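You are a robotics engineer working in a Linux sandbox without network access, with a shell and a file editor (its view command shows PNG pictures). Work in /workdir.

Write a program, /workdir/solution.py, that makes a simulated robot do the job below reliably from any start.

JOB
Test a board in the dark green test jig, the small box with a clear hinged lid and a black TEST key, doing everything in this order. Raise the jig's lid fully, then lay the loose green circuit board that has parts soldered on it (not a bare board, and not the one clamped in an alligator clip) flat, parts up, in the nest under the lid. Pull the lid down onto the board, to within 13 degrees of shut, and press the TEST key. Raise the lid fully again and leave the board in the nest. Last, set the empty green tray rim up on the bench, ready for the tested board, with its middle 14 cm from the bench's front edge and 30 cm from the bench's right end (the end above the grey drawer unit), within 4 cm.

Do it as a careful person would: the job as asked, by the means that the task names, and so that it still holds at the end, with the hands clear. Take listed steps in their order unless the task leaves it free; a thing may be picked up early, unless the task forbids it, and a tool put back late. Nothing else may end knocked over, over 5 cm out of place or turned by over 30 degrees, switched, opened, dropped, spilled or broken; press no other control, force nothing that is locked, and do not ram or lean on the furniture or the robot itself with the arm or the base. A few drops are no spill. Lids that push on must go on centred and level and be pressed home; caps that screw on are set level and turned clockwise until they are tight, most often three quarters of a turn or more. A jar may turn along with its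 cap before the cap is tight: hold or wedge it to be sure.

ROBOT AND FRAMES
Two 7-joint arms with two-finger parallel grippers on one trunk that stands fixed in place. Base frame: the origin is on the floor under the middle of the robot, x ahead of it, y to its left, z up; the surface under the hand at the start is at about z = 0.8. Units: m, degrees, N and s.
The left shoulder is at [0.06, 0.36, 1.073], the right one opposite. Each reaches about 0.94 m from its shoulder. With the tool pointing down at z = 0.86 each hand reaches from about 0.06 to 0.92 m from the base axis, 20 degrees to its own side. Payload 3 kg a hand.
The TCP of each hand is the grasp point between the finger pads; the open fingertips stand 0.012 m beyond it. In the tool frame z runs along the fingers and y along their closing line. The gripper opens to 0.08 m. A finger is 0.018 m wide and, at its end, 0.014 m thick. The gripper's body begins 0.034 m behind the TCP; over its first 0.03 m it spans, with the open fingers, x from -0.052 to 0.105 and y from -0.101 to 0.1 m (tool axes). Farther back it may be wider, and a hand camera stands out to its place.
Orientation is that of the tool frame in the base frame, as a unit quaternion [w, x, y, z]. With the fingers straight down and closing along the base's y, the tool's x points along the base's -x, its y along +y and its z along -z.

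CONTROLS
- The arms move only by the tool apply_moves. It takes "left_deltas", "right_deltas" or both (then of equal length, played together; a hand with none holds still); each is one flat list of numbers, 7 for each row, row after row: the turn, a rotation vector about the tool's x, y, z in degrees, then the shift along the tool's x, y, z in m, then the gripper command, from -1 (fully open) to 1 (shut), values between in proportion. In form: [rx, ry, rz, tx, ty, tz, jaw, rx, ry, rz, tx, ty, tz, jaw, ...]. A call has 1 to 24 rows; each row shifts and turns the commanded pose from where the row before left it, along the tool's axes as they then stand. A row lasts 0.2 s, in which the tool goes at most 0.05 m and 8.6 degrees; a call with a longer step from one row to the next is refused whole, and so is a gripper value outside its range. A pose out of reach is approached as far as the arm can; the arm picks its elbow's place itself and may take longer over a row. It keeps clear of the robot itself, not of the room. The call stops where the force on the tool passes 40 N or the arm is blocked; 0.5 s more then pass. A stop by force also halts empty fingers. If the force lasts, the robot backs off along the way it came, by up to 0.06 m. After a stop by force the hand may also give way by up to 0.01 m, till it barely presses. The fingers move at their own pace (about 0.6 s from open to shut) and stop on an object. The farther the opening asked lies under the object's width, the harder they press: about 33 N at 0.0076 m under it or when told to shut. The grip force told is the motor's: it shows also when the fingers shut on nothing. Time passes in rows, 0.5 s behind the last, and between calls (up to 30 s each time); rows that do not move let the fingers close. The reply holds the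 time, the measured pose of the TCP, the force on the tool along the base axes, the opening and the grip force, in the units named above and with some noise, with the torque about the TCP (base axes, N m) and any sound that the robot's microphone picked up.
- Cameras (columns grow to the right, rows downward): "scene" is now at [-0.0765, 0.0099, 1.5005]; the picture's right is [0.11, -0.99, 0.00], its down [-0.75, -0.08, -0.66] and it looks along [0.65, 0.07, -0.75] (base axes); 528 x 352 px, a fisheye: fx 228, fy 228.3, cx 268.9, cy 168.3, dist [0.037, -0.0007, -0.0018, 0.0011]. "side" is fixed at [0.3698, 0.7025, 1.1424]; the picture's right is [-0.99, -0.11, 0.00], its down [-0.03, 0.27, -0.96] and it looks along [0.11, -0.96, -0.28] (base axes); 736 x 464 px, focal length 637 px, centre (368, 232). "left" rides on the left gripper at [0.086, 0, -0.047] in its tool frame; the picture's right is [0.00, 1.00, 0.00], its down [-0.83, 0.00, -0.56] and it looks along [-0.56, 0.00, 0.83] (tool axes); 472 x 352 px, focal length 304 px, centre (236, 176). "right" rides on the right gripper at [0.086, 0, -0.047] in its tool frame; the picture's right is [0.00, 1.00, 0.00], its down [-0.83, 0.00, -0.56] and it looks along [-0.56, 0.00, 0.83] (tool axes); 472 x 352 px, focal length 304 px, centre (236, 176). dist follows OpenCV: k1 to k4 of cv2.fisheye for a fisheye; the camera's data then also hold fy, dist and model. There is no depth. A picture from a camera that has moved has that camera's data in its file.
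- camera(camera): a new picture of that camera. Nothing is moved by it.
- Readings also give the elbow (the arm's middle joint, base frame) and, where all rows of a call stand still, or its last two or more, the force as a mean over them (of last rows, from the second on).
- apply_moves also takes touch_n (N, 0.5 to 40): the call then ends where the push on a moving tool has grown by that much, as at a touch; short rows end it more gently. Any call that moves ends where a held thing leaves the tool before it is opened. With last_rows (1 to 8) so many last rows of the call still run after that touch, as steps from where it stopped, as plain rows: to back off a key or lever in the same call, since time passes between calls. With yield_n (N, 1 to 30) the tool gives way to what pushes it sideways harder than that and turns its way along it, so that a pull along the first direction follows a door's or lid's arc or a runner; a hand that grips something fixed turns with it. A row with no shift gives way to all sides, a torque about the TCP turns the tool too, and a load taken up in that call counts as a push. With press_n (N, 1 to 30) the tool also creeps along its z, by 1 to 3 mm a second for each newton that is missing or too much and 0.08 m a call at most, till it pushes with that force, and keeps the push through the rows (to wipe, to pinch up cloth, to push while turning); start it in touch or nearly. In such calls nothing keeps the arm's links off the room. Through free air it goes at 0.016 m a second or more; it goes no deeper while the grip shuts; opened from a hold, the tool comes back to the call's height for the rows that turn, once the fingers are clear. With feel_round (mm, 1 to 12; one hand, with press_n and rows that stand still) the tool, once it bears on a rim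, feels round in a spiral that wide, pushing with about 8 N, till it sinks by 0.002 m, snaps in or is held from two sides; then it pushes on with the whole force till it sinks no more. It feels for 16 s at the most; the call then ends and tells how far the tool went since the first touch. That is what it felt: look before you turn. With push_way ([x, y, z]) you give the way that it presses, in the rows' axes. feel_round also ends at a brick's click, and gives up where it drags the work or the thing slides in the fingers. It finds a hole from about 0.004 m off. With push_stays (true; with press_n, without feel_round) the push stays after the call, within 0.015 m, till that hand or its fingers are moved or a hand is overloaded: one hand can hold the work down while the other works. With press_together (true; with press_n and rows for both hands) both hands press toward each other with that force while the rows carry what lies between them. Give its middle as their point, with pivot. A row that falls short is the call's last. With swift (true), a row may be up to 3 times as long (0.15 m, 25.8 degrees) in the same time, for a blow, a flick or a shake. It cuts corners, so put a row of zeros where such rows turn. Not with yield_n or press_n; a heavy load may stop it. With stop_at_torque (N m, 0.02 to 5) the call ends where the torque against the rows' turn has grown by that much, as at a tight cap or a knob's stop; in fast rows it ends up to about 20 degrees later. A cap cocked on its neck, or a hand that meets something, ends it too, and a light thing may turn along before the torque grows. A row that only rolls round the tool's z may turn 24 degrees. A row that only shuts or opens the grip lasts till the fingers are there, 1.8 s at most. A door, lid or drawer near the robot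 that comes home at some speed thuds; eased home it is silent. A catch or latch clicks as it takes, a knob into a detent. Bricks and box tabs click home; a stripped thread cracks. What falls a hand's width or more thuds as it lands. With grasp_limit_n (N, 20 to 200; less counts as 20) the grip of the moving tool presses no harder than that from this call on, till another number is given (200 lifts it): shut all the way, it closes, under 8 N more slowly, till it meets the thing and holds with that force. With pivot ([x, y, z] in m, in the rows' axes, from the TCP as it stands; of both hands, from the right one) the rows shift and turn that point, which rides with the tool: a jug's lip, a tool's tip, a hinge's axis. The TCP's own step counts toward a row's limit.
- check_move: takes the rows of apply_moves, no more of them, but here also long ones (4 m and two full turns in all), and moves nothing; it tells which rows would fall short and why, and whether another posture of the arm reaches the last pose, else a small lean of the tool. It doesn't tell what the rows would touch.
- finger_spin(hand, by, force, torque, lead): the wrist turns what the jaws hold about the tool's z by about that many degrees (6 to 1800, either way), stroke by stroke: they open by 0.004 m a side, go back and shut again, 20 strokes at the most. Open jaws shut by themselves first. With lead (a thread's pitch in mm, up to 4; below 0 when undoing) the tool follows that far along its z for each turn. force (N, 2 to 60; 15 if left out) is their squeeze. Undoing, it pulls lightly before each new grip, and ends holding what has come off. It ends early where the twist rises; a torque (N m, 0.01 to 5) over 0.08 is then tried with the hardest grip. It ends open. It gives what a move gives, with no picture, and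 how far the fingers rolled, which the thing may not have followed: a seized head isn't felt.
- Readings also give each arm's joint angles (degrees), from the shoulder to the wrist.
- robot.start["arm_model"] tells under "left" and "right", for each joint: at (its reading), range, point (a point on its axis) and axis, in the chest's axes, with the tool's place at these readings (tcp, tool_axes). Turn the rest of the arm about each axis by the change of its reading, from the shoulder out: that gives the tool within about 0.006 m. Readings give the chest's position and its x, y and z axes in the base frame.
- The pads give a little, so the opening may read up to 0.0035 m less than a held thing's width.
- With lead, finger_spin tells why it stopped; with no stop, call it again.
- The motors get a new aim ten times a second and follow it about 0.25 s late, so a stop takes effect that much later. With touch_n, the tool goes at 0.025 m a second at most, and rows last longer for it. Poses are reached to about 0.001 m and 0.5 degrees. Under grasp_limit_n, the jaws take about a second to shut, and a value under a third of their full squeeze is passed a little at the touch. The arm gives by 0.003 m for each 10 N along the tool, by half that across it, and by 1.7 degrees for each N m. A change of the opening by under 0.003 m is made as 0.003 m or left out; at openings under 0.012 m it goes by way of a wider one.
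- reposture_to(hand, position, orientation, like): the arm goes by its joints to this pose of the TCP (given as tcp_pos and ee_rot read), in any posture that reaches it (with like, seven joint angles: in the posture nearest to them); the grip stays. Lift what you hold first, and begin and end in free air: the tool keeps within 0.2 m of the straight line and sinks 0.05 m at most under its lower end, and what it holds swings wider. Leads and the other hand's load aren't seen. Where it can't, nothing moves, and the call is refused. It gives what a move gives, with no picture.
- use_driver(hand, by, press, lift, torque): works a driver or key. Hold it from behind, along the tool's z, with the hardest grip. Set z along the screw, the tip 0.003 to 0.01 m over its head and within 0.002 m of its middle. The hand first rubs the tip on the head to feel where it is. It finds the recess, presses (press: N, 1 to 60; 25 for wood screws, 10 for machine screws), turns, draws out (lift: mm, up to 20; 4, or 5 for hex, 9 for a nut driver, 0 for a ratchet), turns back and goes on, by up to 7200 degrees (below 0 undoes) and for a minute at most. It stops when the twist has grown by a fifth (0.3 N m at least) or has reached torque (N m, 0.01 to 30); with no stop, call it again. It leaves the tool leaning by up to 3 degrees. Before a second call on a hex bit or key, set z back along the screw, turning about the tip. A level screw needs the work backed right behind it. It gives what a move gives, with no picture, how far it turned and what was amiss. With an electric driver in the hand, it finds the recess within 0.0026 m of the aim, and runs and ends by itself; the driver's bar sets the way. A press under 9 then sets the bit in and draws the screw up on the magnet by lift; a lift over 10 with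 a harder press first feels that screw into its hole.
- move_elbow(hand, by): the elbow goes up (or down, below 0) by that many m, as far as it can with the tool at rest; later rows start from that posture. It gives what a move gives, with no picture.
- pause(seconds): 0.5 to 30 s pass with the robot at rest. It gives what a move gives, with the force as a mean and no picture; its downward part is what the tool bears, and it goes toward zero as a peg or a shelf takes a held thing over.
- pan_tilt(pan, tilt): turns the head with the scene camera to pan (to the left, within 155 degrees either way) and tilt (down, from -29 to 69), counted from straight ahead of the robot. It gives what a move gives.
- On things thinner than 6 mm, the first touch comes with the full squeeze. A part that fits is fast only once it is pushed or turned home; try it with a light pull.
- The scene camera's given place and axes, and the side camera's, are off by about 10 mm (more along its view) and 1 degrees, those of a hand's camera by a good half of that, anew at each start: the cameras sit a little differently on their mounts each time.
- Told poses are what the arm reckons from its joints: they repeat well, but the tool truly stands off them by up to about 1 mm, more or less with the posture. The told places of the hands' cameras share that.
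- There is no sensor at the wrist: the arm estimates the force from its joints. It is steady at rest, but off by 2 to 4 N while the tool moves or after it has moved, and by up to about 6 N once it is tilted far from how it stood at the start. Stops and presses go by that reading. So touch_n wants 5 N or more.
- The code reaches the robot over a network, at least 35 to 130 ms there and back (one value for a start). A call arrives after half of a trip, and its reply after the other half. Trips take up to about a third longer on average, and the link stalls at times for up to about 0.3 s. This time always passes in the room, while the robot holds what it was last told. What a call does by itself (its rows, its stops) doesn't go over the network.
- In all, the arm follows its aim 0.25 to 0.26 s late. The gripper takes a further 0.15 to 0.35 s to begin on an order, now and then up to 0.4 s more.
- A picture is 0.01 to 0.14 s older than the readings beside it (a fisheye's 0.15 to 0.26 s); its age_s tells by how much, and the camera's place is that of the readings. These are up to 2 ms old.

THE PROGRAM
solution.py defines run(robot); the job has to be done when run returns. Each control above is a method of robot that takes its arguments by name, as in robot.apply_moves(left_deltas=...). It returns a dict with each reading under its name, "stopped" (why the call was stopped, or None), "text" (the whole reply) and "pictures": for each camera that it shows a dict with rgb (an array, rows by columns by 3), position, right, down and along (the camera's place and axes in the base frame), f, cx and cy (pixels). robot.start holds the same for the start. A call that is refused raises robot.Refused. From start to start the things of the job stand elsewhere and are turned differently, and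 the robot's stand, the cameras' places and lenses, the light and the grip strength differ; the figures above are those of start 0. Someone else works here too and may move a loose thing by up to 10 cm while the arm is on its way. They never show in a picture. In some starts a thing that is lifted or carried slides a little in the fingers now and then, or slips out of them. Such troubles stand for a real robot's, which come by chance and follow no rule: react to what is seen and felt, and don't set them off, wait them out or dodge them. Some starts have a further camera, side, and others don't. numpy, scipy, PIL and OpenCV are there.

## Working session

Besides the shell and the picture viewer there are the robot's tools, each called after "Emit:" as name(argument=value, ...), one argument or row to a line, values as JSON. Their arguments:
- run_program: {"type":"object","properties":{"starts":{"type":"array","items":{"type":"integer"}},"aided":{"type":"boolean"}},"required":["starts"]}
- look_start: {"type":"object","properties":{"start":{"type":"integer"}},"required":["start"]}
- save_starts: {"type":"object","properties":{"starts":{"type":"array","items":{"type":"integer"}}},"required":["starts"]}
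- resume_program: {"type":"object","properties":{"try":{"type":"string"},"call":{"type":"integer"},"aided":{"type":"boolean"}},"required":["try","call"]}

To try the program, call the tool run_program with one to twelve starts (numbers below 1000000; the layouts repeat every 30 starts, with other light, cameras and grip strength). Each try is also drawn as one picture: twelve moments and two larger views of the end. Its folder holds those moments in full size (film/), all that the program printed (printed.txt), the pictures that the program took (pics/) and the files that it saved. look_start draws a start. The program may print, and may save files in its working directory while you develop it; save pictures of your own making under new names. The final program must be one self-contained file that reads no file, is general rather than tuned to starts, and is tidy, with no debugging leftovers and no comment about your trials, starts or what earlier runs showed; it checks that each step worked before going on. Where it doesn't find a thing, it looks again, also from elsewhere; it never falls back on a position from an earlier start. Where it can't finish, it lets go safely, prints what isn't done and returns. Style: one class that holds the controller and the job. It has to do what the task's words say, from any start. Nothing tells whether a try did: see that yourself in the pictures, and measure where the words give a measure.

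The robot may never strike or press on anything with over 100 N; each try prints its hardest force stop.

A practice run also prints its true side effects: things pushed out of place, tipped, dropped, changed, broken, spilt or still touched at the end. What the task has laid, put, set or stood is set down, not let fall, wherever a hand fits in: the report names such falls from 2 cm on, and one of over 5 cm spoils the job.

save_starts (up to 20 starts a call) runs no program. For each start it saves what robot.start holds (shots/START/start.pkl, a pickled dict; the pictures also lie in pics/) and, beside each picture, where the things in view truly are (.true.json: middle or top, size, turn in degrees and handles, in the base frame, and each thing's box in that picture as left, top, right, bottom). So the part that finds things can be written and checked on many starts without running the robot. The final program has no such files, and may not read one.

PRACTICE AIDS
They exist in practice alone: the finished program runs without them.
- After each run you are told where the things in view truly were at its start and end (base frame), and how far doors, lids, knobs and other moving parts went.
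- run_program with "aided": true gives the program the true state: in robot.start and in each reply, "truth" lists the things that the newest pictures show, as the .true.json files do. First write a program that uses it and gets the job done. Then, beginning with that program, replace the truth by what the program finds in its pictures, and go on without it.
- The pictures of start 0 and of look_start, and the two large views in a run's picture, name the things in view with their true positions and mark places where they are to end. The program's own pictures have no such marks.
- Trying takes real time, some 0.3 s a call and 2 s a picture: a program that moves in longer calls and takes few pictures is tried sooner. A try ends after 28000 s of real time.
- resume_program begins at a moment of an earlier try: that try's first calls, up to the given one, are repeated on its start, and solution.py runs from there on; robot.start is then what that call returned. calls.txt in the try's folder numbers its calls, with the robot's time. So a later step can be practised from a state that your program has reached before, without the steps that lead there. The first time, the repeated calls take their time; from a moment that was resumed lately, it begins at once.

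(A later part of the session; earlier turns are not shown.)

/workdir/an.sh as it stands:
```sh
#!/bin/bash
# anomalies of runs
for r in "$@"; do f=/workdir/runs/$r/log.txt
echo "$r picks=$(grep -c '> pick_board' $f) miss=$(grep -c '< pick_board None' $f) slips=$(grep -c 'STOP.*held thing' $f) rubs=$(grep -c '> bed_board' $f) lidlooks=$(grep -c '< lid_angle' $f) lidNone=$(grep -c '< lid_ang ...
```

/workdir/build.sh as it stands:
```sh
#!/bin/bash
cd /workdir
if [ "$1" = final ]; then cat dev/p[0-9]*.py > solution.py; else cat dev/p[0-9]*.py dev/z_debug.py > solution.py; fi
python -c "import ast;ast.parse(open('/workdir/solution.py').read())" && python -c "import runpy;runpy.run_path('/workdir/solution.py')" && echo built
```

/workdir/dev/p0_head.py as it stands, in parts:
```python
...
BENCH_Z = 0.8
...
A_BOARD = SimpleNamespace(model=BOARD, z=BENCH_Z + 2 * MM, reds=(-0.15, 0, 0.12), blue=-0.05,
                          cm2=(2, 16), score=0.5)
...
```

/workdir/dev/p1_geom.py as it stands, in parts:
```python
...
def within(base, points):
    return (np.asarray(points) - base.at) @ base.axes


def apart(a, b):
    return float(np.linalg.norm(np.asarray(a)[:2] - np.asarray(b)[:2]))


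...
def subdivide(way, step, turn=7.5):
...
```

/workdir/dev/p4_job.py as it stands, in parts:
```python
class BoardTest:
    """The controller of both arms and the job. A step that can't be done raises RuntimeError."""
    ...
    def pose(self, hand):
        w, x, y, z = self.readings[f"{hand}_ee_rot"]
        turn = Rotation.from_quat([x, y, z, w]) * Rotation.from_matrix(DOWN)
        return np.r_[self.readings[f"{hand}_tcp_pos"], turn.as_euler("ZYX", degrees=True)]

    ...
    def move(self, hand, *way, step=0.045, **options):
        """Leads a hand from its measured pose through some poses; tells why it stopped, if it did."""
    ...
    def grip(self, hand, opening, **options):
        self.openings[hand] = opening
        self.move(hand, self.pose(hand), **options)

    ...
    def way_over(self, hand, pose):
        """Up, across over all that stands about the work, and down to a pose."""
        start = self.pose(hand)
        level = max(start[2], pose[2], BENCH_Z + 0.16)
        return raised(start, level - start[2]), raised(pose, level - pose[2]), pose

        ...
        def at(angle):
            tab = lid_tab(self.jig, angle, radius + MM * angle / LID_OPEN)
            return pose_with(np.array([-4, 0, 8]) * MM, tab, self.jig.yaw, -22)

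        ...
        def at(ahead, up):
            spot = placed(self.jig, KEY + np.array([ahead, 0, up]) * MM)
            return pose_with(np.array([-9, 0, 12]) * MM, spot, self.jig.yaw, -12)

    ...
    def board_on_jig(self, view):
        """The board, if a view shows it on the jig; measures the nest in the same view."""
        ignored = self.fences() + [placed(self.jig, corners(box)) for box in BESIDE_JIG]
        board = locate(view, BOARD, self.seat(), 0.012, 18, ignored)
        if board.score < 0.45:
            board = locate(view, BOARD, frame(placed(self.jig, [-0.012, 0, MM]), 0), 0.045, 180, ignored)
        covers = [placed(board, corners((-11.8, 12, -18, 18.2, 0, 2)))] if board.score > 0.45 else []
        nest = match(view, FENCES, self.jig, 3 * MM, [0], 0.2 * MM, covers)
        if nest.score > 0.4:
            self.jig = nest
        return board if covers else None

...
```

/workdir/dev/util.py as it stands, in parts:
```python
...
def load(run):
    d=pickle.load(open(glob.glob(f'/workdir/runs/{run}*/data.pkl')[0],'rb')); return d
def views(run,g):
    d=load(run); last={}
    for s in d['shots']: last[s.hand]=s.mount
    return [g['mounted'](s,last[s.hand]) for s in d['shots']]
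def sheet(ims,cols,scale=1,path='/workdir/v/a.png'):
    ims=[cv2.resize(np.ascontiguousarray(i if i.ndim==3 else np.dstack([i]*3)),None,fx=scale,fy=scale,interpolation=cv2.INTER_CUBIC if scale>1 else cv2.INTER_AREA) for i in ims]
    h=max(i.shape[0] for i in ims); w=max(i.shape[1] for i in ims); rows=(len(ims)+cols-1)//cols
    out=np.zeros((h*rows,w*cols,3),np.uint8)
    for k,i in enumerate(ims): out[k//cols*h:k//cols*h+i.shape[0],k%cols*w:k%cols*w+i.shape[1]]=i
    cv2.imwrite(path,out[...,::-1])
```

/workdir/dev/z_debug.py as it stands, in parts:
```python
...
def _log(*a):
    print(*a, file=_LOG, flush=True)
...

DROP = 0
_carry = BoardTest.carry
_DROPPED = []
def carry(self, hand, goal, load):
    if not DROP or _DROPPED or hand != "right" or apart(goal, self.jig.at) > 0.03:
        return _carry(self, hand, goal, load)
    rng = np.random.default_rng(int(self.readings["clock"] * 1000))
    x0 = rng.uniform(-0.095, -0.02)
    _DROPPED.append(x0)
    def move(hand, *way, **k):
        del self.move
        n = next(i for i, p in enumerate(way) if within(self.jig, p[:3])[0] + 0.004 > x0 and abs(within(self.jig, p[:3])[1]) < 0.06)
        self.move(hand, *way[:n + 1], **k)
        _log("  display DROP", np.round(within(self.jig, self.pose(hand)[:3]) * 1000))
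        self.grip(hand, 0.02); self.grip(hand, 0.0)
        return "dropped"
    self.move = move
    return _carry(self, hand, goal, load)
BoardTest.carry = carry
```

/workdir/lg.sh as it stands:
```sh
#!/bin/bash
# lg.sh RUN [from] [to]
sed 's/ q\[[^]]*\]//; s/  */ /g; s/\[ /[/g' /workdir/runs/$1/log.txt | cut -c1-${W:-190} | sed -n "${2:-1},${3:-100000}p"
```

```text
truly, at the end (base frame, m): test jig lid middle [0.69, -0.111, 0.887], turned to 100.0 degrees (shut 0.0, open 100.0); finished circuit board middle [0.648, -0.11, 0.843], turned -90.0 degrees; test jig nest top [0.647, -0.111, 0.841], turned -90.0 degrees; green pass tray middle [0.437, -0.149, 0.807], turned -103.0 degrees; workbench middle [0.75, 0.4, 0.4], turned -90.0 degrees; soldering iron middle [0.627, 0.458, 0.939], turned 4.0 degrees; iron rest middle [0.657, 0.502, 0.899], turned -90.0 degrees; board test jig plug middle [0.635, -0.388, 0.838], turned 180.0 degrees; helping hands bar middle [0.706, 0.348, 0.867], turned to 0.0 degrees (shut 0.0, open 35.0); solder paste syringe middle [0.65, 0.322, 0.815], turned -90.0 degrees; alligator clip lever middle [0.676, 0.288, 0.863], turned to -0.1 degrees (shut 0.0, open 22.0); alligator clip middle [0.684, 0.288, 0.86], turned to 0.0 degrees (shut 0.0, open 90.0); board test jig cord middle [0.636, -0.265, 0.817]; iron cord middle [0.636, 0.736, 0.851]; reflow hot plate plug middle [0.745, -0.388, 0.838], turned 180.0 degrees; silicone work mat middle [0.71, 0.4, 0.806], turned -90.0 degrees
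truly, parts that move: test jig lid turns from 0 (shut) to 100 (open) degrees: -0 at the start, -0 to 100 on the way, 100 at the end; test key slides from 0 (shut) to 2 (open) mm: -0 at the start, -0 to 1.5 on the way, -0 at the end; alligator clip lever turns from 0 (shut) to 22 (open) degrees: -0.1 at the start, -0.1 to -0.1 on the way, -0.1 at the end; alligator clip turns from 0 (shut) to 90 (open) degrees: 0 at the start, 0 to 0 on the way, 0 at the end; helping hands bar turns from 0 (shut) to 35 (open) degrees: 0 at the start, 0 to 0 on the way, 0 at the end; hot plate switch turns from -12 (shut) to 12 (open) degrees: -12 at the start, -12 to -12 on the way, -12 at the end; alligator clip lever turns from -3 (shut) to 22 (open) degrees: -0.2 at the start, -0.2 to -0.2 on the way, -0.2 at the end; alligator clip lever turns from -3 (shut) to 22 (open) degrees: -0.2 at the start, -0.2 to -0.2 on the way, -0.2 at the end
The board is tested and lies in the open jig; the tray stands ready.

start 230: the program ran to its end; ended at 242 s after 140 calls; force stops 0; side effects: none; picture: runs/026_start230/film.png
truly, at the start (base frame, m): test jig lid middle [0.645, -0.11, 0.851], turned to -0.0 degrees (shut 0.0, open 100.0); finished circuit board middle [0.64, 0.2, 0.805], turned -90.0 degrees; test jig nest top [0.646, -0.11, 0.841], turned -90.0 degrees; green pass tray middle [0.469, -0.023, 0.807], turned 6.0 degrees; workbench middle [0.75, 0.4, 0.4], turned -90.0 degrees; board test jig plug middle [0.635, -0.388, 0.838], turned 180.0 degrees; alligator clip lever middle [0.676, 0.288, 0.863], turned to -0.1 degrees (shut 0.0, open 22.0); alligator clip middle [0.684, 0.288, 0.86], turned to 0.0 degrees (shut 0.0, open 90.0); reflow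 hot plate plug middle [0.745, -0.388, 0.838], turned 180.0 degrees; board test jig cord middle [0.635, -0.265, 0.818]; reflow hot plate middle [0.66, 0.08, 0.836], turned -90.0 degrees; helping hands bar middle [0.706, 0.348, 0.867], turned to 0.0 degrees (shut 0.0, open 35.0); hot plate switch middle [0.592, 0.042, 0.83], turned to -12.0 degrees (shut -12.0, open 12.0); antistatic brush middle [0.568, 0.085, 0.808], turned -90.0 degrees; soldering iron middle [0.627, 0.458, 0.939], turned 4.0 degrees; solder paste syringe middle [0.65, 0.322, 0.815], turned -90.0 degrees
truly, at the end (base frame, m): test jig lid middle [0.689, -0.107, 0.887], turned to 98.8 degrees (shut 0.0, open 100.0); finished circuit board middle [0.647, -0.107, 0.843], turned -88.0 degrees; test jig nest top [0.647, -0.108, 0.841], turned -89.0 degrees; green pass tray middle [0.437, -0.148, 0.807], turned 6.0 degrees; workbench middle [0.75, 0.4, 0.4], turned -90.0 degrees; soldering iron middle [0.627, 0.458, 0.939], turned 4.0 degrees; prototype circuit board middle [0.633, 0.404, 0.851], turned -88.0 degrees; iron rest middle [0.657, 0.502, 0.899], turned -90.0 degrees; board test jig plug middle [0.635, -0.388, 0.838], turned 180.0 degrees; bare circuit board middle [0.582, 0.397, 0.803], turned 90.0 degrees; alligator clip middle [0.671, 0.401, 0.855], turned to -0.0 degrees (shut 0.0, open 90.0); syringe plunger middle [0.651, 0.378, 0.817], slid to 0.0 (shut 0.0, open 0.027); tweezers arm middle [0.619, 0.334, 0.807], turned to -0.0 degrees (shut 0.0, open 2.0); tweezers middle [0.617, 0.335, 0.804], turned -90.0 degrees; helping hands bar middle [0.706, 0.348, 0.867], turned to 0.0 degrees (shut 0.0, open 35.0); solder paste syringe middle [0.65, 0.322, 0.815], turned -90.0 degrees
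truly, parts that move: test jig lid turns from 0 (shut) to 100 (open) degrees: -0 at the start, -0 to 100 on the way, 98.8 at the end; alligator clip lever turns from 0 (shut) to 22 (open) degrees: -0.1 at the start, -0.1 to -0.1 on the way, -0.1 at the end; alligator clip turns from 0 (shut) to 90 (open) degrees: 0 at the start, 0 to 0 on the way, -0 at the end; helping hands bar turns from 0 (shut) to 35 (open) degrees: 0 at the start, 0 to 0 on the way, 0 at the end; hot plate switch turns from -12 (shut) to 12 (open) degrees: -12 at the start, -12 to -12 on the way, -12 at the end; alligator clip lever turns from -3 (shut) to 22 (open) degrees: -0.2 at the start, -0.2 to -0.2 on the way, -0.2 at the end; test key slides from 0 (shut) to 2 (open) mm: -0 at the start, -0 to 1.5 on the way, -0 at the end; cleaner start key slides from 0 (shut) to 2 (open) mm: -0 at the start, -0 to -0 on the way, -0 at the end
The board is tested and lies in the open jig; the tray stands ready.

start 231: the program ran to its end; ended at 236 s after 134 calls; force stops 0; side effects: none; picture: runs/026_start231/film.png
truly, at the start (base frame, m): test jig lid middle [0.695, -0.11, 0.851], turned to -0.0 degrees (shut 0.0, open 100.0); finished circuit board middle [0.69, 0.2, 0.805], turned -90.0 degrees; test jig nest top [0.696, -0.11, 0.841], turned -90.0 degrees; test key middle [0.63, -0.145, 0.822], slid to -0.0 (shut 0.0, open 0.002); green pass tray middle [0.506, -0.022, 0.807], turned -136.0 degrees; workbench middle [0.8, 0.4, 0.4], turned -90.0 degrees; board test jig plug middle [0.685, -0.388, 0.838], turned 180.0 degrees; board test jig cord middle [0.685, -0.265, 0.818]; alligator clip lever middle [0.726, 0.288, 0.863], turned to -0.1 degrees (shut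 0.0, open 22.0); alligator clip middle [0.734, 0.288, 0.86], turned to 0.0 degrees (shut 0.0, open 90.0); reflow hot plate plug middle [0.795, -0.388, 0.838], turned 180.0 degrees; reflow hot plate middle [0.71, 0.08, 0.836], turned -90.0 degrees; hot plate switch middle [0.642, 0.042, 0.83], turned to -12.0 degrees (shut -12.0, open 12.0); helping hands bar middle [0.756, 0.348, 0.867], turned to 0.0 degrees (shut 0.0, open 35.0); antistatic brush middle [0.618, 0.085, 0.808], turned -90.0 degrees; soldering iron middle [0.677, 0.458, 0.939], turned 4.0 degrees
truly, at the end (base frame, m): test jig lid middle [0.739, -0.108, 0.887], turned to 99.6 degrees (shut 0.0, open 100.0); finished circuit board middle [0.697, -0.109, 0.843], turned -88.0 degrees; test jig nest top [0.697, -0.109, 0.841], turned -89.0 degrees; test key middle [0.631, -0.146, 0.822], slid to -0.0 (shut 0.0, open 0.002); green pass tray middle [0.487, -0.149, 0.807], turned -137.0 degrees; workbench middle [0.8, 0.4, 0.4], turned -90.0 degrees; soldering iron middle [0.677, 0.458, 0.939], turned 4.0 degrees; prototype circuit board middle [0.683, 0.403, 0.851], turned -88.0 degrees; bare circuit board middle [0.632, 0.397, 0.803], turned 90.0 degrees; iron rest middle [0.707, 0.502, 0.899], turned -90.0 degrees; board test jig plug middle [0.685, -0.388, 0.838], turned 180.0 degrees; alligator clip middle [0.721, 0.401, 0.855], turned to -0.0 degrees (shut 0.0, open 90.0); tweezers arm middle [0.669, 0.334, 0.807], turned to -0.0 degrees (shut 0.0, open 2.0); syringe plunger middle [0.701, 0.378, 0.817], slid to 0.0 (shut 0.0, open 0.027); tweezers middle [0.667, 0.335, 0.804], turned -90.0 degrees; solder paste syringe middle [0.7, 0.322, 0.815], turned -90.0 degrees
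truly, parts that move: test jig lid turns from 0 (shut) to 100 (open) degrees: -0 at the start, -0 to 100 on the way, 99.6 at the end; test key slides from 0 (shut) to 2 (open) mm: -0 at the start, -0 to 1.5 on the way, -0 at the end; alligator clip lever turns from 0 (shut) to 22 (open) degrees: -0.1 at the start, -0.1 to -0.1 on the way, -0.1 at the end; alligator clip turns from 0 (shut) to 90 (open) degrees: 0 at the start, 0 to 0 on the way, -0 at the end; hot plate switch turns from -12 (shut) to 12 (open) degrees: -12 at the start, -12 to -12 on the way, -12 at the end; helping hands bar turns from 0 (shut) to 35 (open) degrees: 0 at the start, 0 to 0 on the way, 0 at the end; alligator clip lever turns from -3 (shut) to 22 (open) degrees: -0.2 at the start, -0.2 to -0.2 on the way, -0.2 at the end; cleaner start key slides from 0 (shut) to 2 (open) mm: -0 at the start, -0 to -0 on the way, -0 at the end
The board is tested and lies in the open jig; the tray stands ready.
```

```bash
cd /workdir && ./an.sh 026_start2{20..31} | cut -c1-105; n=$(grep -n "> seat_board" runs/026_start224/log.txt | cut -d: -f1); W=150 ./lg.sh 026_start224 $n | head -70
```

```text
026_start220 picks=2 miss=0 slips=0 rubs=1 lidlooks=7 lidNone=0 keys=1 trays=2 finds=1 hard=0 oor=0 0.588
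026_start221 picks=3 miss=1 slips=0 rubs=0 lidlooks=7 lidNone=0 keys=1 trays=2 finds=1 hard=0 oor=0 0.590
026_start222 picks=2 miss=0 slips=0 rubs=1 lidlooks=7 lidNone=0 keys=1 trays=2 finds=1 hard=0 oor=0 0.640
026_start223 picks=3 miss=1 slips=0 rubs=1 lidlooks=7 lidNone=0 keys=1 trays=2 finds=1 hard=0 oor=0 0.640
026_start224 picks=1 miss=0 slips=1 rubs=0 lidlooks=2 lidNone=0 keys=0 trays=0 finds=2 hard=0 oor=1 0.639
026_start225 picks=2 miss=0 slips=0 rubs=0 lidlooks=7 lidNone=0 keys=1 trays=3 finds=1 hard=0 oor=0 0.591
026_start226 picks=2 miss=0 slips=0 rubs=1 lidlooks=7 lidNone=0 keys=1 trays=2 finds=1 hard=0 oor=0 0.590
026_start227 picks=2 miss=0 slips=0 rubs=0 lidlooks=7 lidNone=0 keys=1 trays=2 finds=1 hard=0 oor=0 0.640
026_start228 picks=2 miss=0 slips=0 rubs=1 lidlooks=7 lidNone=0 keys=1 trays=2 finds=1 hard=0 oor=0 0.691
026_start229 picks=2 miss=0 slips=0 rubs=0 lidlooks=7 lidNone=0 keys=1 trays=2 finds=1 hard=0 oor=0 0.639
026_start230 picks=2 miss=0 slips=0 rubs=0 lidlooks=7 lidNone=0 keys=1 trays=2 finds=1 hard=0 oor=0 0.640
026_start231 picks=2 miss=0 slips=0 rubs=0 lidlooks=7 lidNone=0 keys=1 trays=2 finds=1 hard=0 oor=0 0.691
> seat_board <0.6385 0.2012 0.8020 y-0.5 s0.72>
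 > plan_grasp <0.6385 0.2012 0.8020 y-0.5 s0.72> {} []
 < plan_grasp grasp('edges', 90, 20) left direct=False goal=<0.5200 0.1800 0.8000 y-0.3>
 > refind_board left <0.6385 0.2012 0.8020 y-0.5 s0.72>
 #41 t71 apply l 0.6490 0.2016 0.9136 [0 16 0] o80.0/0 F[0 0 0] 
 #42 cam left i=14 
 < refind_board <0.6391 0.2000 0.8020 y0.0 s0.79>
 > plan_grasp <0.6391 0.2000 0.8020 y0.0 s0.79> [left] []
 < plan_grasp grasp('edges', 90, 20) left direct=False goal=<0.5200 0.1800 0.8000 y-0.3>
 > pick_board <0.6391 0.2000 0.8020 y0.0 s0.79> grasp('edges', 90, 20) left direct=False goal=<0.5200 0.1800 0.8000 y-0.3> True
 #44 t76 apply l 0.6382 0.1912 0.9072 [90 20 0] o35.8/0 F[0 1 -1] 
 #45 t79 apply l 0.6391 0.1919 0.8381 [90 20 0] o35.8/0 F[0 0 0] {'touch_n': 12} 
 #46 cam left i=15 
 < triangulate [[0.6398 0.2 0.8003],0.0003]
 #47 t80 apply l 0.6396 0.1917 0.8197 [90 20 1] o35.8/0 F[1 0 0] 
 > touch_down left 0.8147 0.0050
 #48 t82 apply l 0.6400 0.1918 0.8177 [90 20 0] o35.8/0 F[2 0 0] {'touch_n': 5} STOP stopped in row 6 (left hand): the force on the tool changed by as
 < touch_down 0.0030
 #49 t83 apply l 0.6400 0.1917 0.8177 [90 20 0] o35.8/0 F[2 0 2] 
 #50 t84 apply l 0.6401 0.1920 0.8176 [90 20 0] o21.9/16 F[0 0 2] 
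 < pick_board <0.6401 0.2000 0.8003 y-0.3>
 > put_board <0.6401 0.2000 0.8003 y-0.3> grasp('edges', 90, 20) left direct=False goal=<0.5200 0.1800 0.8000 y-0.3>
 > carry left [0.52 0.172 0.8253 89.6883 20.204 0.1095] arr
 #51 t87 apply l 0.5411 0.1740 0.8337 [90 20 0] o17.8/0 F[1 0 -1] STOP stopped in row 12 (left hand): the held thing left the tool; the commanded pose
 < carry stopped in row 12 (left hand): the held thing left the tool;
 > shed left grasp('edges', 90, 20) left direct=False goal=<0.5200 0.1800 0.8000 y-0.3>
 #52 t88 apply l 0.5413 0.1740 0.8340 [90 20 0] o35.8/0 F[1 0 -1] 
 #53 t89 apply l 0.5413 0.1741 0.8418 [90 20 0] o35.8/0 F[1 0 -3] 
 #54 t91 apply l 0.5413 0.1741 0.8417 [90 20 0] o17.8/0 F[1 0 -3] 
 > release left 0.0360
 #55 t92 apply l 0.5413 0.1741 0.8417 [90 20 0] o35.8/0 F[1 0 -3] {'grasp_limit_n': 200} 
 #56 t93 apply l 0.5408 0.1744 0.8715 [90 20 0] o35.8/0 F[0 0 -2] 
 < put_board <0.5411 0.1820 0.8000 y-0.1>
 > plan_grasp <0.5411 0.1820 0.8000 y-0.1> {} []
 #57 t98 apply l 0.3988 0.4792 1.0999 [0 0 0] o35.8/0 F[0 1 -1] 
 #58 t99 repos l 0.3989 0.4787 1.0999 [0 0 0] o35.8/0 F[0 0 -2] 
 < plan_grasp grasp('socket', 0, -13) right direct=True goal=<0.6458 -0.1087 0.8410 y-0.3>
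 > refind_board right <0.5411 0.1820 0.8000 y-0.1>
 out of reach right [0.5518 0.182 0.9116 0. 16.2 0. ]
 #62 t104 apply r 0.5285 0.1816 0.9121 [0 4 0] o80.0/0 F[0 -2 -1] 
 #63 cam right i=16 
 < sightings []
 #65 t108 apply r 0.5118 0.1814 1.0359 [0 16 0] o80.0/0 F[0 1 -2] 
 #66 cam right i=17 
 < sightings []
 #68 t113 apply r 0.5526 0.1826 0.9114 [0 16 0] o80.0/0 F[1 0 -1] 
 #69 cam right i=18 
 < sightings []
 < refind_board None
 > find_board 
 #70 t116 apply r 0.5506 0.1809 1.0808 [0 16 0] o80.0/0 F[0 1 -1] 
 #71 t117 apply r 0.5504 0.1799 1.0830 [0 16 0] o80.0/0 F[1 1 0] 
 #72 t118 apply r 0.5492 0.1793 1.0853 [0 16 0] o80.0/0 F[2 1 0] 
 #73 t121 apply l 0.4317 0.3396 1.0733 [0 14 0] o80.0/0 F[0 0 -2] 
 #74 cam left i=19 
 #75 t122 apply r 0.5485 0.1780 1.0917 [0 16 0] o80.0/0 F[1 1 -1] 
 #76 t126 apply r 0.3997 -0.4806 1.1012 [0 0 0] o80.0/0 F[0 0 0] 
 #77 t128 apply l 0.4716 0.1400 1.0742 [0 14 0] o80.0/0 F[0 1 -3] 
 #78 cam left i=20 
 #79 t130 apply l 0.5699 0.2513 1.0709 [0 16 0] o80.0/0 F[0 0 -3] 
 #80 cam left i=21 
 < sightings []
 #81 t138 apply l 0.3587 0.2203 1.0615 [0 24 0] o80.0/0 F[1 0 -2] 
 #82 cam left i=22 
 #83 t141 apply l 0.5730 0.0480 1.0751 [0 13 0] o80.0/0 F[1 1 -2] 
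 #84 cam left i=23 
 #85 t144 apply l 0.6235 0.3604 1.0763 [0 12 0] o80.0/0 F[0 1 -3] 
 #86 cam left i=24 
 #87 t146 apply l 0.4940 0.5006 1.0749 [0 12 0] o80.0/0 F[0 -1 -2] 
 #88 cam left i=25 
```

```bash
cd /workdir && python - <<'E'
from dev.util import *
g=lib()
V=views('026_start224',g); ims=[]
for i in (16,17,18,20):
    v=V[i]; ims.append(g['rectify'](v,v.rgb,g['frame']([.572,.189,0.806],0),np.array([.04,.04]),.00025)[::-1,::-1])
sheet(ims,4)
E
grep -E "#(6[4-9]|7[0-6]) " runs/026_start224/log.txt | tr -s ' ' | cut -c1-200
```

```text
 #65 t108 apply r 0.5118 0.1814 1.0359 [ 0 16 0] o80.0/0 F[ 0 1 -2] q[26 44 33 65 -9 87 55] 
 #66 cam right i=17 
 #68 t113 apply r 0.5526 0.1826 0.9114 [ 0 16 0] o80.0/0 F[ 1 0 -1] q[ 27 56 31 60 -14 79 52] 
 #69 cam right i=18 
 #70 t116 apply r 0.5506 0.1809 1.0808 [ 0 16 0] o80.0/0 F[ 0 1 -1] q[ 36 58 29 28 -12 107 52] 
 #71 t117 apply r 0.5504 0.1799 1.0830 [ 0 16 0] o80.0/0 F[1 1 0] q[ 36 58 29 28 -12 107 52] 
 #72 t118 apply r 0.5492 0.1793 1.0853 [ 0 16 0] o80.0/0 F[2 1 0] q[ 36 56 26 31 -9 106 51] 
 #73 t121 apply l 0.4317 0.3396 1.0733 [ 0 14 0] o80.0/0 F[ 0 0 -2] q[ 15 -22 -11 139 -3 77 6] 
 #74 cam left i=19 
 #75 t122 apply r 0.5485 0.1780 1.0917 [ 0 16 0] o80.0/0 F[ 1 1 -1] q[ 38 60 25 23 -9 110 51] 
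 #76 t126 apply r 0.3997 -0.4806 1.1012 [0 0 0] o80.0/0 F[0 0 0] q[ -4 -36 -14 148 -9 68 -12] 
```

View /workdir/v/a.png

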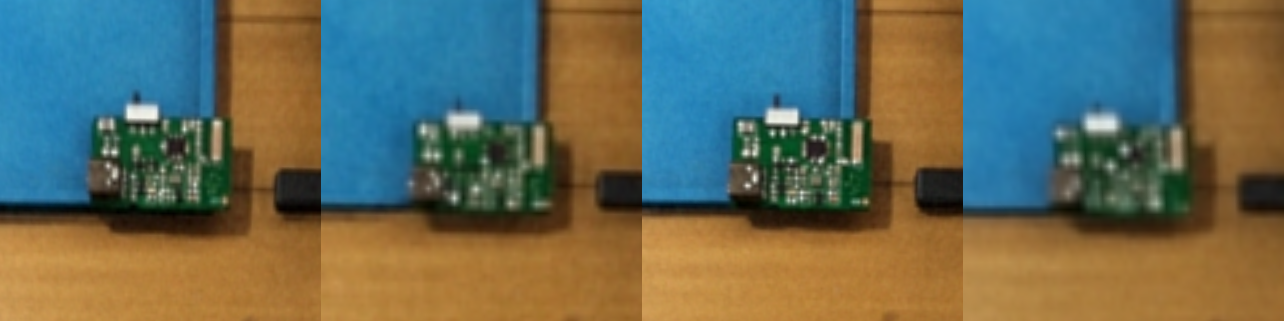

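```bash
cd /workdir && cat > c12.py <<'E'
from dev.util import *
g=lib(); base=g['tones']
MM=.001
def green(rgb,step):
    r,gr,b=np.log(rgb.astype(np.float32)+12).transpose(2,0,1)
    l=(r+gr+b)/3
    return np.dstack([l-cv2.GaussianBlur(l,(0,0),6*MM/step),1.4*np.maximum(gr-np.maximum(r,b),-0.15)])
def clipped(rgb,step):
    t=base(rgb,step); t[...,1:]=0
    r,gr,b=np.log(rgb.astype(np.float32)+12).transpose(2,0,1)
    t[...,1]=gr-np.maximum(r,b); return t
V=views('026_start224',g)
for name,f in (('now',base),('green',green),('g1',clipped)):
    g['tones']=f; out=[]
    for i in (14,16,17,18,20,21):
        c=[.572,.189,.802] if i>14 else [.64,.2,.802]
        r=g['locate'](V[i],g['BOARD'],g['frame'](np.add(c,[-.02,-.007,0]),0),.05,180)
        out.append(f"{r.score:.2f}({(r.at[0]-c[0])*1e3:.0f},{(r.at[1]-c[1])*1e3:.0f},{r.yaw:.0f})")
    print(name,*out)
g['tones']=base
for i in (16,17,18,19,20,21): print(i,[np.round(p[:2],3).tolist() for p in g['patches'](V[i],g['A_BOARD'])])
E
python c12.py; grep -h -A3 "> touch_down left" runs/02[2-6]*/log.txt | grep "< touch_down" | awk '{print $3}' | sort | uniq -c | tr -s ' \n' ' '; echo; grep -h "triangulate" runs/02[2-6]*/log.txt | grep -oE "0\.[78][0-9]*\]" | tr -d ']' | awk '{printf "%.3f\n",$1}' | sort | uniq -c | tr -s ' \n' ' '
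```

```text
now 0.78(-1,-0,0) -0.03(2,39,177) -0.12(33,-1,-91) -0.12(35,-4,-85) -0.14(34,0,-91) -0.06(32,2,-87)
green 0.75(-1,0,0) 0.31(2,-0,-1) 0.40(-0,-1,-1) 0.27(1,0,-2) 0.37(-1,1,-1) 0.57(-1,0,-0)
g1 0.77(-1,0,-0) 0.33(2,-0,-1) 0.42(-0,-1,-0) 0.30(1,0,-1) 0.40(-1,1,-1) 0.54(-1,0,-1)
16 [[0.573, 0.189]]
17 [[0.572, 0.188], [0.581, 0.398], [0.668, 0.443], [0.67, 0.067]]
18 [[0.572, 0.189]]
19 [[0.571, 0.186], [0.579, 0.399], [0.674, 0.414], [0.622, 0.497], [0.694, 0.022]]
20 [[0.57, 0.187], [0.579, 0.399], [0.666, 0.441]]
21 [[0.57, 0.189], [0.579, 0.399], [0.651, 0.428], [0.624, 0.513], [0.839, 0.084], [0.862, 0.098]]
 1 -0.0000 1 -0.0001 1 -0.0005 2 -0.0007 3 0.0000 2 0.0001 3 0.0002 1 0.0003 4 0.0004 3 0.0005 3 0.0006 2 0.0008 2 0.0009 3 0.0011 5 0.0012 1 0.0013 1 0.0014 1 0.0015 1 0.0017 1 0.0018 1 0.0019 2 0.0020 1 0.0021 1 0.0022 1 0.0023 1 0.0024 1 0.0026 1 0.0030 47 None 
 1 0.793 2 0.795 2 0.796 1 0.798 14 0.799 28 0.800 16 0.801 14 0.802 17 0.803 3 0.804 1 0.806 2 0.839 3 0.840 1 0.841 
```

```bash
cd /workdir && python - <<'E'
from dev.ed import sub
sub(2,('''        ground = np.median(image[rim if rim.any() else seen], axis=0)
''','''        ground = commonest(image[rim if rim.any() else seen])
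'''),
('''def tones(rgb, step):''','''def commonest(colours):
    """The typical colour of the greater part of some pixels, where the ground is of two kinds."""
    bluish = colours[:, 2] > colours[:, 1]
    return np.median(colours[bluish == (bluish.mean() > 0.5)], axis=0)


def tones(rgb, step):'''))
E
python c12.py | head -3
```

```text
now 0.78(-1,-0,0) 0.40(2,37,179) 0.42(32,-3,-90) 0.42(33,-2,-92) 0.39(0,37,179) 0.44(1,35,179)
green 0.75(-1,0,0) 0.69(1,-0,-1) 0.68(-0,-1,-1) 0.70(1,0,-1) 0.66(-1,1,-1) 0.67(-1,0,-1)
g1 0.77(-1,0,0) 0.68(1,-0,-1) 0.71(-0,-1,-1) 0.70(1,0,-1) 0.69(-1,1,-1) 0.70(-1,0,-1)
```

```bash
cd /workdir && nproc && cat > c13.py <<'E'
from dev.util import *
from multiprocessing import Pool
cv2.setNumThreads(1)
MM=.001
def lg(rgb,step):
    r,gr,b=np.log(rgb.astype(np.float32)+12).transpose(2,0,1); l=(r+gr+b)/3
    return r,gr,b,l-cv2.GaussianBlur(l,(0,0),6*MM/step)
def old(rgb,step): r,gr,b,d=lg(rgb,step); return np.dstack([d,r-gr,b-gr])
def srt(rgb,step): r,gr,b,d=lg(rgb,step); return np.dstack([d,np.maximum(r,b)-gr,np.minimum(r,b)-gr])
def g1(rgb,step): r,gr,b,d=lg(rgb,step); return np.dstack([d,np.maximum(r,b)-gr])
F=dict(old=old,srt=srt,g1=g1)
def job(a):
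    run,name=a; g=lib(); g['tones']=F[name]
    if name=='old': g['commonest']=lambda c: np.median(c,axis=0)
    V=views(run,g); out=[]
    for i,v in enumerate(V):
        survey=v.eye[2]>1.06
        if i<2: continue
        if survey and i<14:
            for k in ('A_BOARD','A_JIG','A_TRAY'):
                kind=NS(**vars(g[k])); kind.score=-1
                if (k=='A_JIG')!=(v.hand=='right'): continue
                for f in g['sightings']([v],kind): out.append((k,i,f.at,f.yaw,f.score))
        elif v.jig is not None and v.hand=='right' and g['apart'](v.eye,g['placed'](v.jig,[-.055,0,0]))<.008 and abs(v.eye[2]-1.039)<.01:
            j=g['locate'](v,g['JIG'],v.jig,.025,12); out.append(('J',i,j.at,j.yaw,j.score))
            s=g['BoardTest'].__new__(g['BoardTest']); s.jig=j; b=s.board_on_jig(v)
            out.append(('N',i,s.jig.at,s.jig.yaw,s.jig.score))
            if b: out.append(('B',i,g['within'](s.jig,b.at),b.yaw-s.jig.yaw,b.score))
    return run,name,out
if __name__=='__main__':
    runs=[os.path.basename(r) for r in sorted(glob.glob('runs/02[346]_*'))]
    with Pool() as p: R=p.map(job,[(r,n) for r in runs for n in F],1)
    pickle.dump(R,open('v/c13.pkl','wb'))
E
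time OMP_NUM_THREADS=1 OPENBLAS_NUM_THREADS=1 python c13.py
```

```text
2
Still running in the background as job /tmp/bash_jobs.1000/3431b65c8787 (pid 7032).
```

```bash
cd /workdir && python - <<'E'
from dev.ed import sub
sub(4,(('''        for attempt in range(3):
            near = attempt''','''            error = np.abs(self.pose(hand) - pose)'''),'''        for attempt in range(3):
            way, here = self.way_over(hand, pose), self.pose(hand)
            if attempt and apart(here, pose) < 0.02:
                way = way[2:]
            elif attempt and here[2] > FLIGHT_Z:
                way = way[1:]
            stopped = self.move(hand, *way)
'''),('level = max(start[2], pose[2], BENCH_Z + 0.16)','level = max(start[2], pose[2], FLIGHT_Z)'))
sub(0,('BENCH_Z = 0.8\n','BENCH_Z = 0.8\nFLIGHT_Z = BENCH_Z + 0.16\n'))
E
sed -n '/def fly/,/def travel/p' dev/p4_job.py
```

```text
    def fly(self, hand, pose):
        """Goes to a pose over the work; tells whether it got there."""
        for attempt in range(3):
            way, here = self.way_over(hand, pose), self.pose(hand)
            if attempt and apart(here, pose) < 0.02:
                way = way[2:]
            elif attempt and here[2] > FLIGHT_Z:
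                way = way[1:]
            stopped = self.move(hand, *way)
            error = np.abs(self.pose(hand) - pose)
            if not stopped and error[:3].max() < 6 * MM and error[3:].max() < 3:
                return True
        return False

    def travel(self, hand, pose, opening):
```

```bash
cd /workdir && cat /tmp/bash_jobs.1000/3431b65c8787/stderr | tail -5; cat > c14.py <<'E'
import pickle,numpy as np,collections
np.set_printoptions(precision=2,suppress=True)
R=pickle.load(open('v/c13.pkl','rb')); D={(r,n):o for r,n,o in R}
runs=sorted({r for r,_,_ in R})
q=lambda a: np.percentile(a,[0,5,50,95,100]) if len(a) else None
for n in ('old','srt','g1'):
    S=collections.defaultdict(list)
    for r in runs:
        O=D[r,'old']; nest=next(o[2] for o in O if o[0]=='J')
        b=nest+[-.006,.31,0]
        tr=max((o for o in O if o[0]=='A_TRAY'),key=lambda o:o[4],default=None)
        for k,i,at,yaw,s in D[r,n]:
            if k=='A_BOARD': S['board' if np.hypot(*(at-b)[:2])<.012 else 'proto' if np.hypot(*(at-b-[0,.21,0])[:2])<.12 else 'notboard'].append(s)
            elif k=='A_JIG': S['jig' if np.hypot(*(at-nest)[:2])<.012 else 'notjig'].append(s)
            elif k=='A_TRAY': S['tray' if np.hypot(*(at-tr[2])[:2])<.012 else 'nottray'].append(s)
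            else:
                S[k].append(s); o=[o for o in O if o[0]==k and o[1]==i]
                if o: S[k+'dx'].append((at-o[0][2])[0]*1e3); S[k+'dy'].append((at-o[0][2])[1]*1e3); S[k+'dyaw'].append(yaw-o[0][3])
    print('==',n)
    for k in sorted(S):
        if n!='old' or k[1]!='d' if len(k)>1 else True: print(f'{k:9}',len(S[k]),q(S[k]))
E
python c14.py
```

```text
real	17m13.338s
user	33m45.146s
sys	0m7.450sTraceback (most recent call last):
  File "/workdir/c14.py", line 9, in <module>
    O=D[r,'old']; nest=next(o[2] for o in O if o[0]=='J')
                       ~~~~^^^^^^^^^^^^^^^^^^^^^^^^^^^^^^
StopIteration
```

```bash
cd /workdir && python - <<'E'
import pickle,collections
R=pickle.load(open('v/c13.pkl','rb'))
print(collections.Counter(o[0] for r,n,O in R if n=='old' for o in O))
from dev.util import *
g=lib(); V=views('026_start220',g)
print([(i,round(v.eye[2],3),v.jig is not None and round(g['apart'](v.eye,g['placed'](v.jig,[-.055,0,0])),3)) for i,v in enumerate(V) if v.hand=='right'])
E
```

```text
Counter({'A_BOARD': 958, 'J': 228, 'N': 228, 'B': 173, 'A_JIG': 168, 'A_TRAY': 56})
[(1, np.float64(1.202), False), (2, np.float64(1.145), False), (3, np.float64(1.145), False), (4, np.float64(1.144), False), (5, np.float64(1.044), 0.005), (6, np.float64(1.044), 0.005), (16, np.float64(0.985), 0.335), (17, np.float64(0.87), 0.365), (18, np.float64(1.044), 0.004), (19, np.float64(1.044), 0.005), (20, np.float64(1.044), 0.005), (21, np.float64(1.044), 0.005), (22, np.float64(0.884), 0.131), (23, np.float64(1.044), 0.005), (24, np.float64(0.885), 0.131), (25, np.float64(1.044), 0.006), (26, np.float64(1.045), 0.004), (27, np.float64(1.132), 0.341), (28, np.float64(1.061), 0.218), (29, np.float64(0.91), 0.228), (30, np.float64(1.062), 0.233)]
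```

```bash
cd /workdir && sed -i "s/nest=next(o\[2\] for o in O if o\[0\]=='J')/nest=max((o for o in O if o[0]=='A_JIG'),key=lambda o:o[4])[2]/" c14.py && python c14.py
```

```text
== old
B         173 [0.45 0.48 0.6  0.71 0.73]
J         228 [0.68 0.71 0.76 0.86 0.89]
N         228 [0.82 0.89 0.92 0.95 0.95]
board     187 [0.58 0.63 0.7  0.75 0.77]
jig       109 [0.52 0.57 0.64 0.75 0.77]
notboard  350 [-0.01  0.08  0.26  0.37  0.47]
notjig    59 [0.3  0.31 0.33 0.46 0.48]
nottray   25 [0.3  0.35 0.47 0.58 0.59]
proto     421 [-0.02  0.16  0.28  0.42  0.48]
tray      31 [0.45 0.46 0.82 0.86 0.87]
== srt
B         170 [0.46 0.48 0.63 0.72 0.74]
Bdx       170 [-0.15 -0.1  -0.04  0.01  0.05]
Bdy       170 [-0.01  0.01  0.02  0.04  0.08]
Bdyaw     170 [-0.29 -0.13 -0.02  0.08  0.39]
J         228 [0.59 0.64 0.72 0.83 0.86]
Jdx       228 [-0.04 -0.02  0.01  0.07  0.15]
Jdy       228 [-0.08 -0.05 -0.03 -0.01  0.01]
Jdyaw     228 [-0.13 -0.05  0.    0.04  0.07]
N         228 [0.67 0.89 0.92 0.95 0.95]
Ndx       228 [-0.09 -0.04  0.    0.04  0.17]
Ndy       228 [-0.04 -0.03 -0.01  0.01  0.07]
Ndyaw     228 [-0.13 -0.05  0.    0.04  0.07]
board     187 [0.55 0.6  0.68 0.74 0.76]
jig       109 [0.47 0.54 0.61 0.71 0.74]
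notboard  340 [-0.13  0.1   0.24  0.35  0.51]
notjig    57 [0.23 0.25 0.29 0.36 0.42]
nottray   20 [0.27 0.28 0.39 0.58 0.58]
proto     421 [-0.07  0.17  0.31  0.42  0.46]
tray      31 [0.38 0.41 0.8  0.84 0.84]
== g1
B         173 [0.53 0.56 0.66 0.72 0.73]
Bdx       173 [-0.15 -0.06 -0.01  0.04  0.11]
Bdy       173 [-0.03 -0.    0.02  0.06  0.11]
Bdyaw     173 [-0.32 -0.14  0.03  0.18  0.53]
J         228 [0.62 0.67 0.74 0.85 0.89]
Jdx       228 [-0.13 -0.08 -0.02  0.04  0.1 ]
Jdy       228 [-0.19 -0.08 -0.04 -0.01  0.02]
Jdyaw     228 [-0.11 -0.04  0.    0.05  0.07]
N         228 [0.83 0.9  0.93 0.95 0.96]
Ndx       228 [-0.08 -0.03 -0.    0.03  0.1 ]
Ndy       228 [-0.06 -0.04 -0.02  0.01  0.02]
Ndyaw     228 [-0.11 -0.04  0.    0.05  0.07]
board     187 [0.62 0.64 0.69 0.75 0.77]
jig       109 [0.51 0.58 0.65 0.75 0.77]
notboard  350 [-0.02  0.13  0.25  0.37  0.53]
notjig    62 [0.27 0.28 0.33 0.42 0.49]
nottray   25 [0.46 0.48 0.57 0.61 0.66]
proto     421 [0.01 0.21 0.35 0.47 0.53]
tray      30 [0.58 0.69 0.84 0.88 0.88]
```

```bash
cd /workdir && python - <<'E'
from dev.ed import sub
sub(2,('''    """Fine detail of brightness and two hue ratios: what light and shade change least."""''','''    """Fine detail of brightness, and greenness: light, shade and the ground change them least."""'''),
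('return np.dstack([detail, red - green, blue - green])','return np.dstack([detail, green - np.maximum(red, blue)])'))
E
cat > c15.py <<'E'
from dev.util import *
import re,collections
from multiprocessing import Pool
cv2.setNumThreads(1)
MM=.001
def old(rgb,step):
    r,gr,b=np.log(rgb.astype(np.float32)+12).transpose(2,0,1); l=(r+gr+b)/3
    return np.dstack([l-cv2.GaussianBlur(l,(0,0),6*MM/step),r-gr,b-gr])
def job(run):
    g=lib(); new=g['tones']; V=views(run,g); L=open(f'runs/{run}/log.txt').read().split('\n'); out=[]; cam=None
    def fr(l):
        v=[float(x) for x in re.search(r'<(\S+) (\S+) (\S+) y([-\d.]+)',l[l.index('<',l.index('_')):]).groups()]; return g['frame'](v[:3],v[3])
    def both(k,f):
        g['tones']=old; a=f(); g['tones']=new; b=f(); out.append((k,a.score,b.score,np.linalg.norm(a.at-b.at)*1e3,run,cam))
    pick=tray=None
    for l in L:
        m=re.search(r'cam \w+ i=(\d+)',l)
        if m:
            cam=int(m.group(1)); v=V[cam]
            if pick is not None:
                fen=[g['placed'](v.jig,g['corners'](b)) for b,_ in g['FENCES']]
                both('close',lambda:g['locate'](v,g['BOARD'],pick,.008,6,fen)); pick=None
            elif tray is not None and v.opening<.03: both('trayclose',lambda:g['locate'](v,g['TRAY'],tray,.012,6))
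        if '> pick_board' in l: pick=fr(l)
        if '< pick_board' in l: pick=None
        if '< refind_board <' in l and fr(l).at[2]<.83: both('refind',lambda:g['locate'](v,g['BOARD'],fr(l),.015,12))
        if '< find_tray <' in l: tray=fr(l); both('tray',lambda:g['locate'](v,g['TRAY'],tray,.015,12))
        if '< board_on_jig None' in l:
            ign=[g['placed'](v.jig,g['corners'](b)) for b in [b for b,_ in g['FENCES']]+g['BESIDE_JIG']]
            both('empty',lambda:g['locate'](v,g['BOARD'],g['frame'](g['placed'](v.jig,g['SEAT']),v.jig.yaw),.012,18,ign))
            both('empty2',lambda:g['locate'](v,g['BOARD'],g['frame'](g['placed'](v.jig,[-.012,0,MM]),0),.045,180,ign))
    return out
if __name__=='__main__':
    runs=[os.path.basename(r) for r in sorted(glob.glob('runs/02[3456]_*'))]
    with Pool() as p: R=sum(p.map(job,runs,1),[])
    np.set_printoptions(precision=2)
    for k in sorted({r[0] for r in R}):
        A=np.array([r[1:4] for r in R if r[0]==k]); print(k,len(A),*[np.percentile(A[:,j],[0,5,50,95,100]) for j in range(3)])
    print([(r[4],r[5],round(r[1],2),round(r[2],2)) for r in R if r[0] in('close','trayclose') and min(r[1:3])<.45])
E
time OMP_NUM_THREADS=1 OPENBLAS_NUM_THREADS=1 python c15.py
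```

```text
close 93 [0.02 0.31 0.69 0.71 0.79] [0.09 0.34 0.66 0.72 0.76] [ 0.02  0.02  0.05  0.1  20.19]
empty 46 [0.08 0.08 0.15 0.18 0.2 ] [0.07 0.1  0.2  0.27 0.27] [ 0.05  0.12  1.73 15.38 19.3 ]
empty2 46 [0.21 0.22 0.25 0.27 0.28] [0.27 0.28 0.33 0.36 0.37] [ 0.15  0.26  1.03 26.05 40.18]
refind 94 [0.7  0.72 0.76 0.78 0.79] [0.72 0.74 0.77 0.79 0.8 ] [0.02 0.03 0.05 0.08 0.09]
tray 79 [0.79 0.81 0.83 0.84 0.85] [0.8  0.82 0.84 0.85 0.86] [0.02 0.02 0.07 0.14 0.16]
trayclose 42 [0.24 0.31 0.83 0.89 0.89] [0.25 0.32 0.87 0.92 0.93] [0.01 0.04 0.14 0.53 0.81]
[('023_start33', 29, 0.28, 0.27), ('023_start45', 31, 0.24, 0.25), ('023_start53', 15, 0.13, 0.19), ('023_start69', 29, 0.31, 0.32), ('024_start216', 17, 0.08, 0.11), ('025_start5', 20, 0.39, 0.44), ('025_start7', 17, 0.08, 0.19), ('026_start221', 15, 0.18, 0.18), ('026_start223', 17, 0.02, 0.09), ('026_start225', 28, 0.31, 0.32)]
real	1m14.140s
user	2m23.639s
sys	0m0.974s
```

```bash
cd /workdir && python - <<'E'
from dev.ed import sub
sub(0,('cm2=(2, 16), score=0.5)','cm2=(2, 16), score=0.56)'),('cm2=(30, 130), score=0.65)','cm2=(30, 130), score=0.72)'))
sub(4,('if fits[0].score < 0.55:','if fits[0].score < A_BOARD.score:'),('if best.score > 0.55:','if best.score > A_BOARD.score:'),
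('close.score > 0.25 and','close.score > 0.3 and'),
('if over is None or over > 3.5 * MM:','if over is None or over > (3.5 if doubts else 7) * MM:'))
E
python - <<'E'
s=open('/workdir/dev/z_debug.py').read()
a=s.index('DROP = 0')
s=s[:a]+'''DROP = 0
_carry = BoardTest.carry
_DROPPED = []
def carry(self, hand, goal, load):
    rng = np.random.default_rng(int(self.readings["clock"] * 1000))
    start = self.pose(hand)
    if DROP == 1 and hand == "right" and apart(goal, self.jig.at) < 0.03:
        x0 = rng.uniform(-0.095, -0.072)
        test = lambda p: within(self.jig, p[:3])[0] + 0.004 > x0 and abs(within(self.jig, p[:3])[1]) < 0.06
    elif DROP == 2 and hand == "left":
        x0 = rng.uniform(0.064, 0.088)
        test = lambda p: start[0] - p[0] > x0
    else:
        test = None
    if not test or _DROPPED:
        return _carry(self, hand, goal, load)
    _DROPPED.append(x0)
    def move(hand, *way, **k):
        del self.move
        way = subdivide(way, 0.002); n = next(i for i, p in enumerate(way) if test(p))
        self.move(hand, *way[:n:5], way[n], **k)
        _log("  display DROP", np.round(within(self.jig, self.pose(hand)[:3]) * 1000))
        o = self.openings[hand]; self.grip(hand, o + 0.02)
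        return "dropped"
    self.move = move
    return _carry(self, hand, goal, load)
BoardTest.carry = carry
'''
open('/workdir/dev/z_debug.py','w').write(s)
E
./build.sh; sed -n '54,58p' runs/026_start224/calls.txt
```

```text
built
54 90.6 s apply_moves
55 91.8 s apply_moves
56 93.0 s apply_moves
57 98.0 s apply_moves
58 99.1 s reposture_to
```

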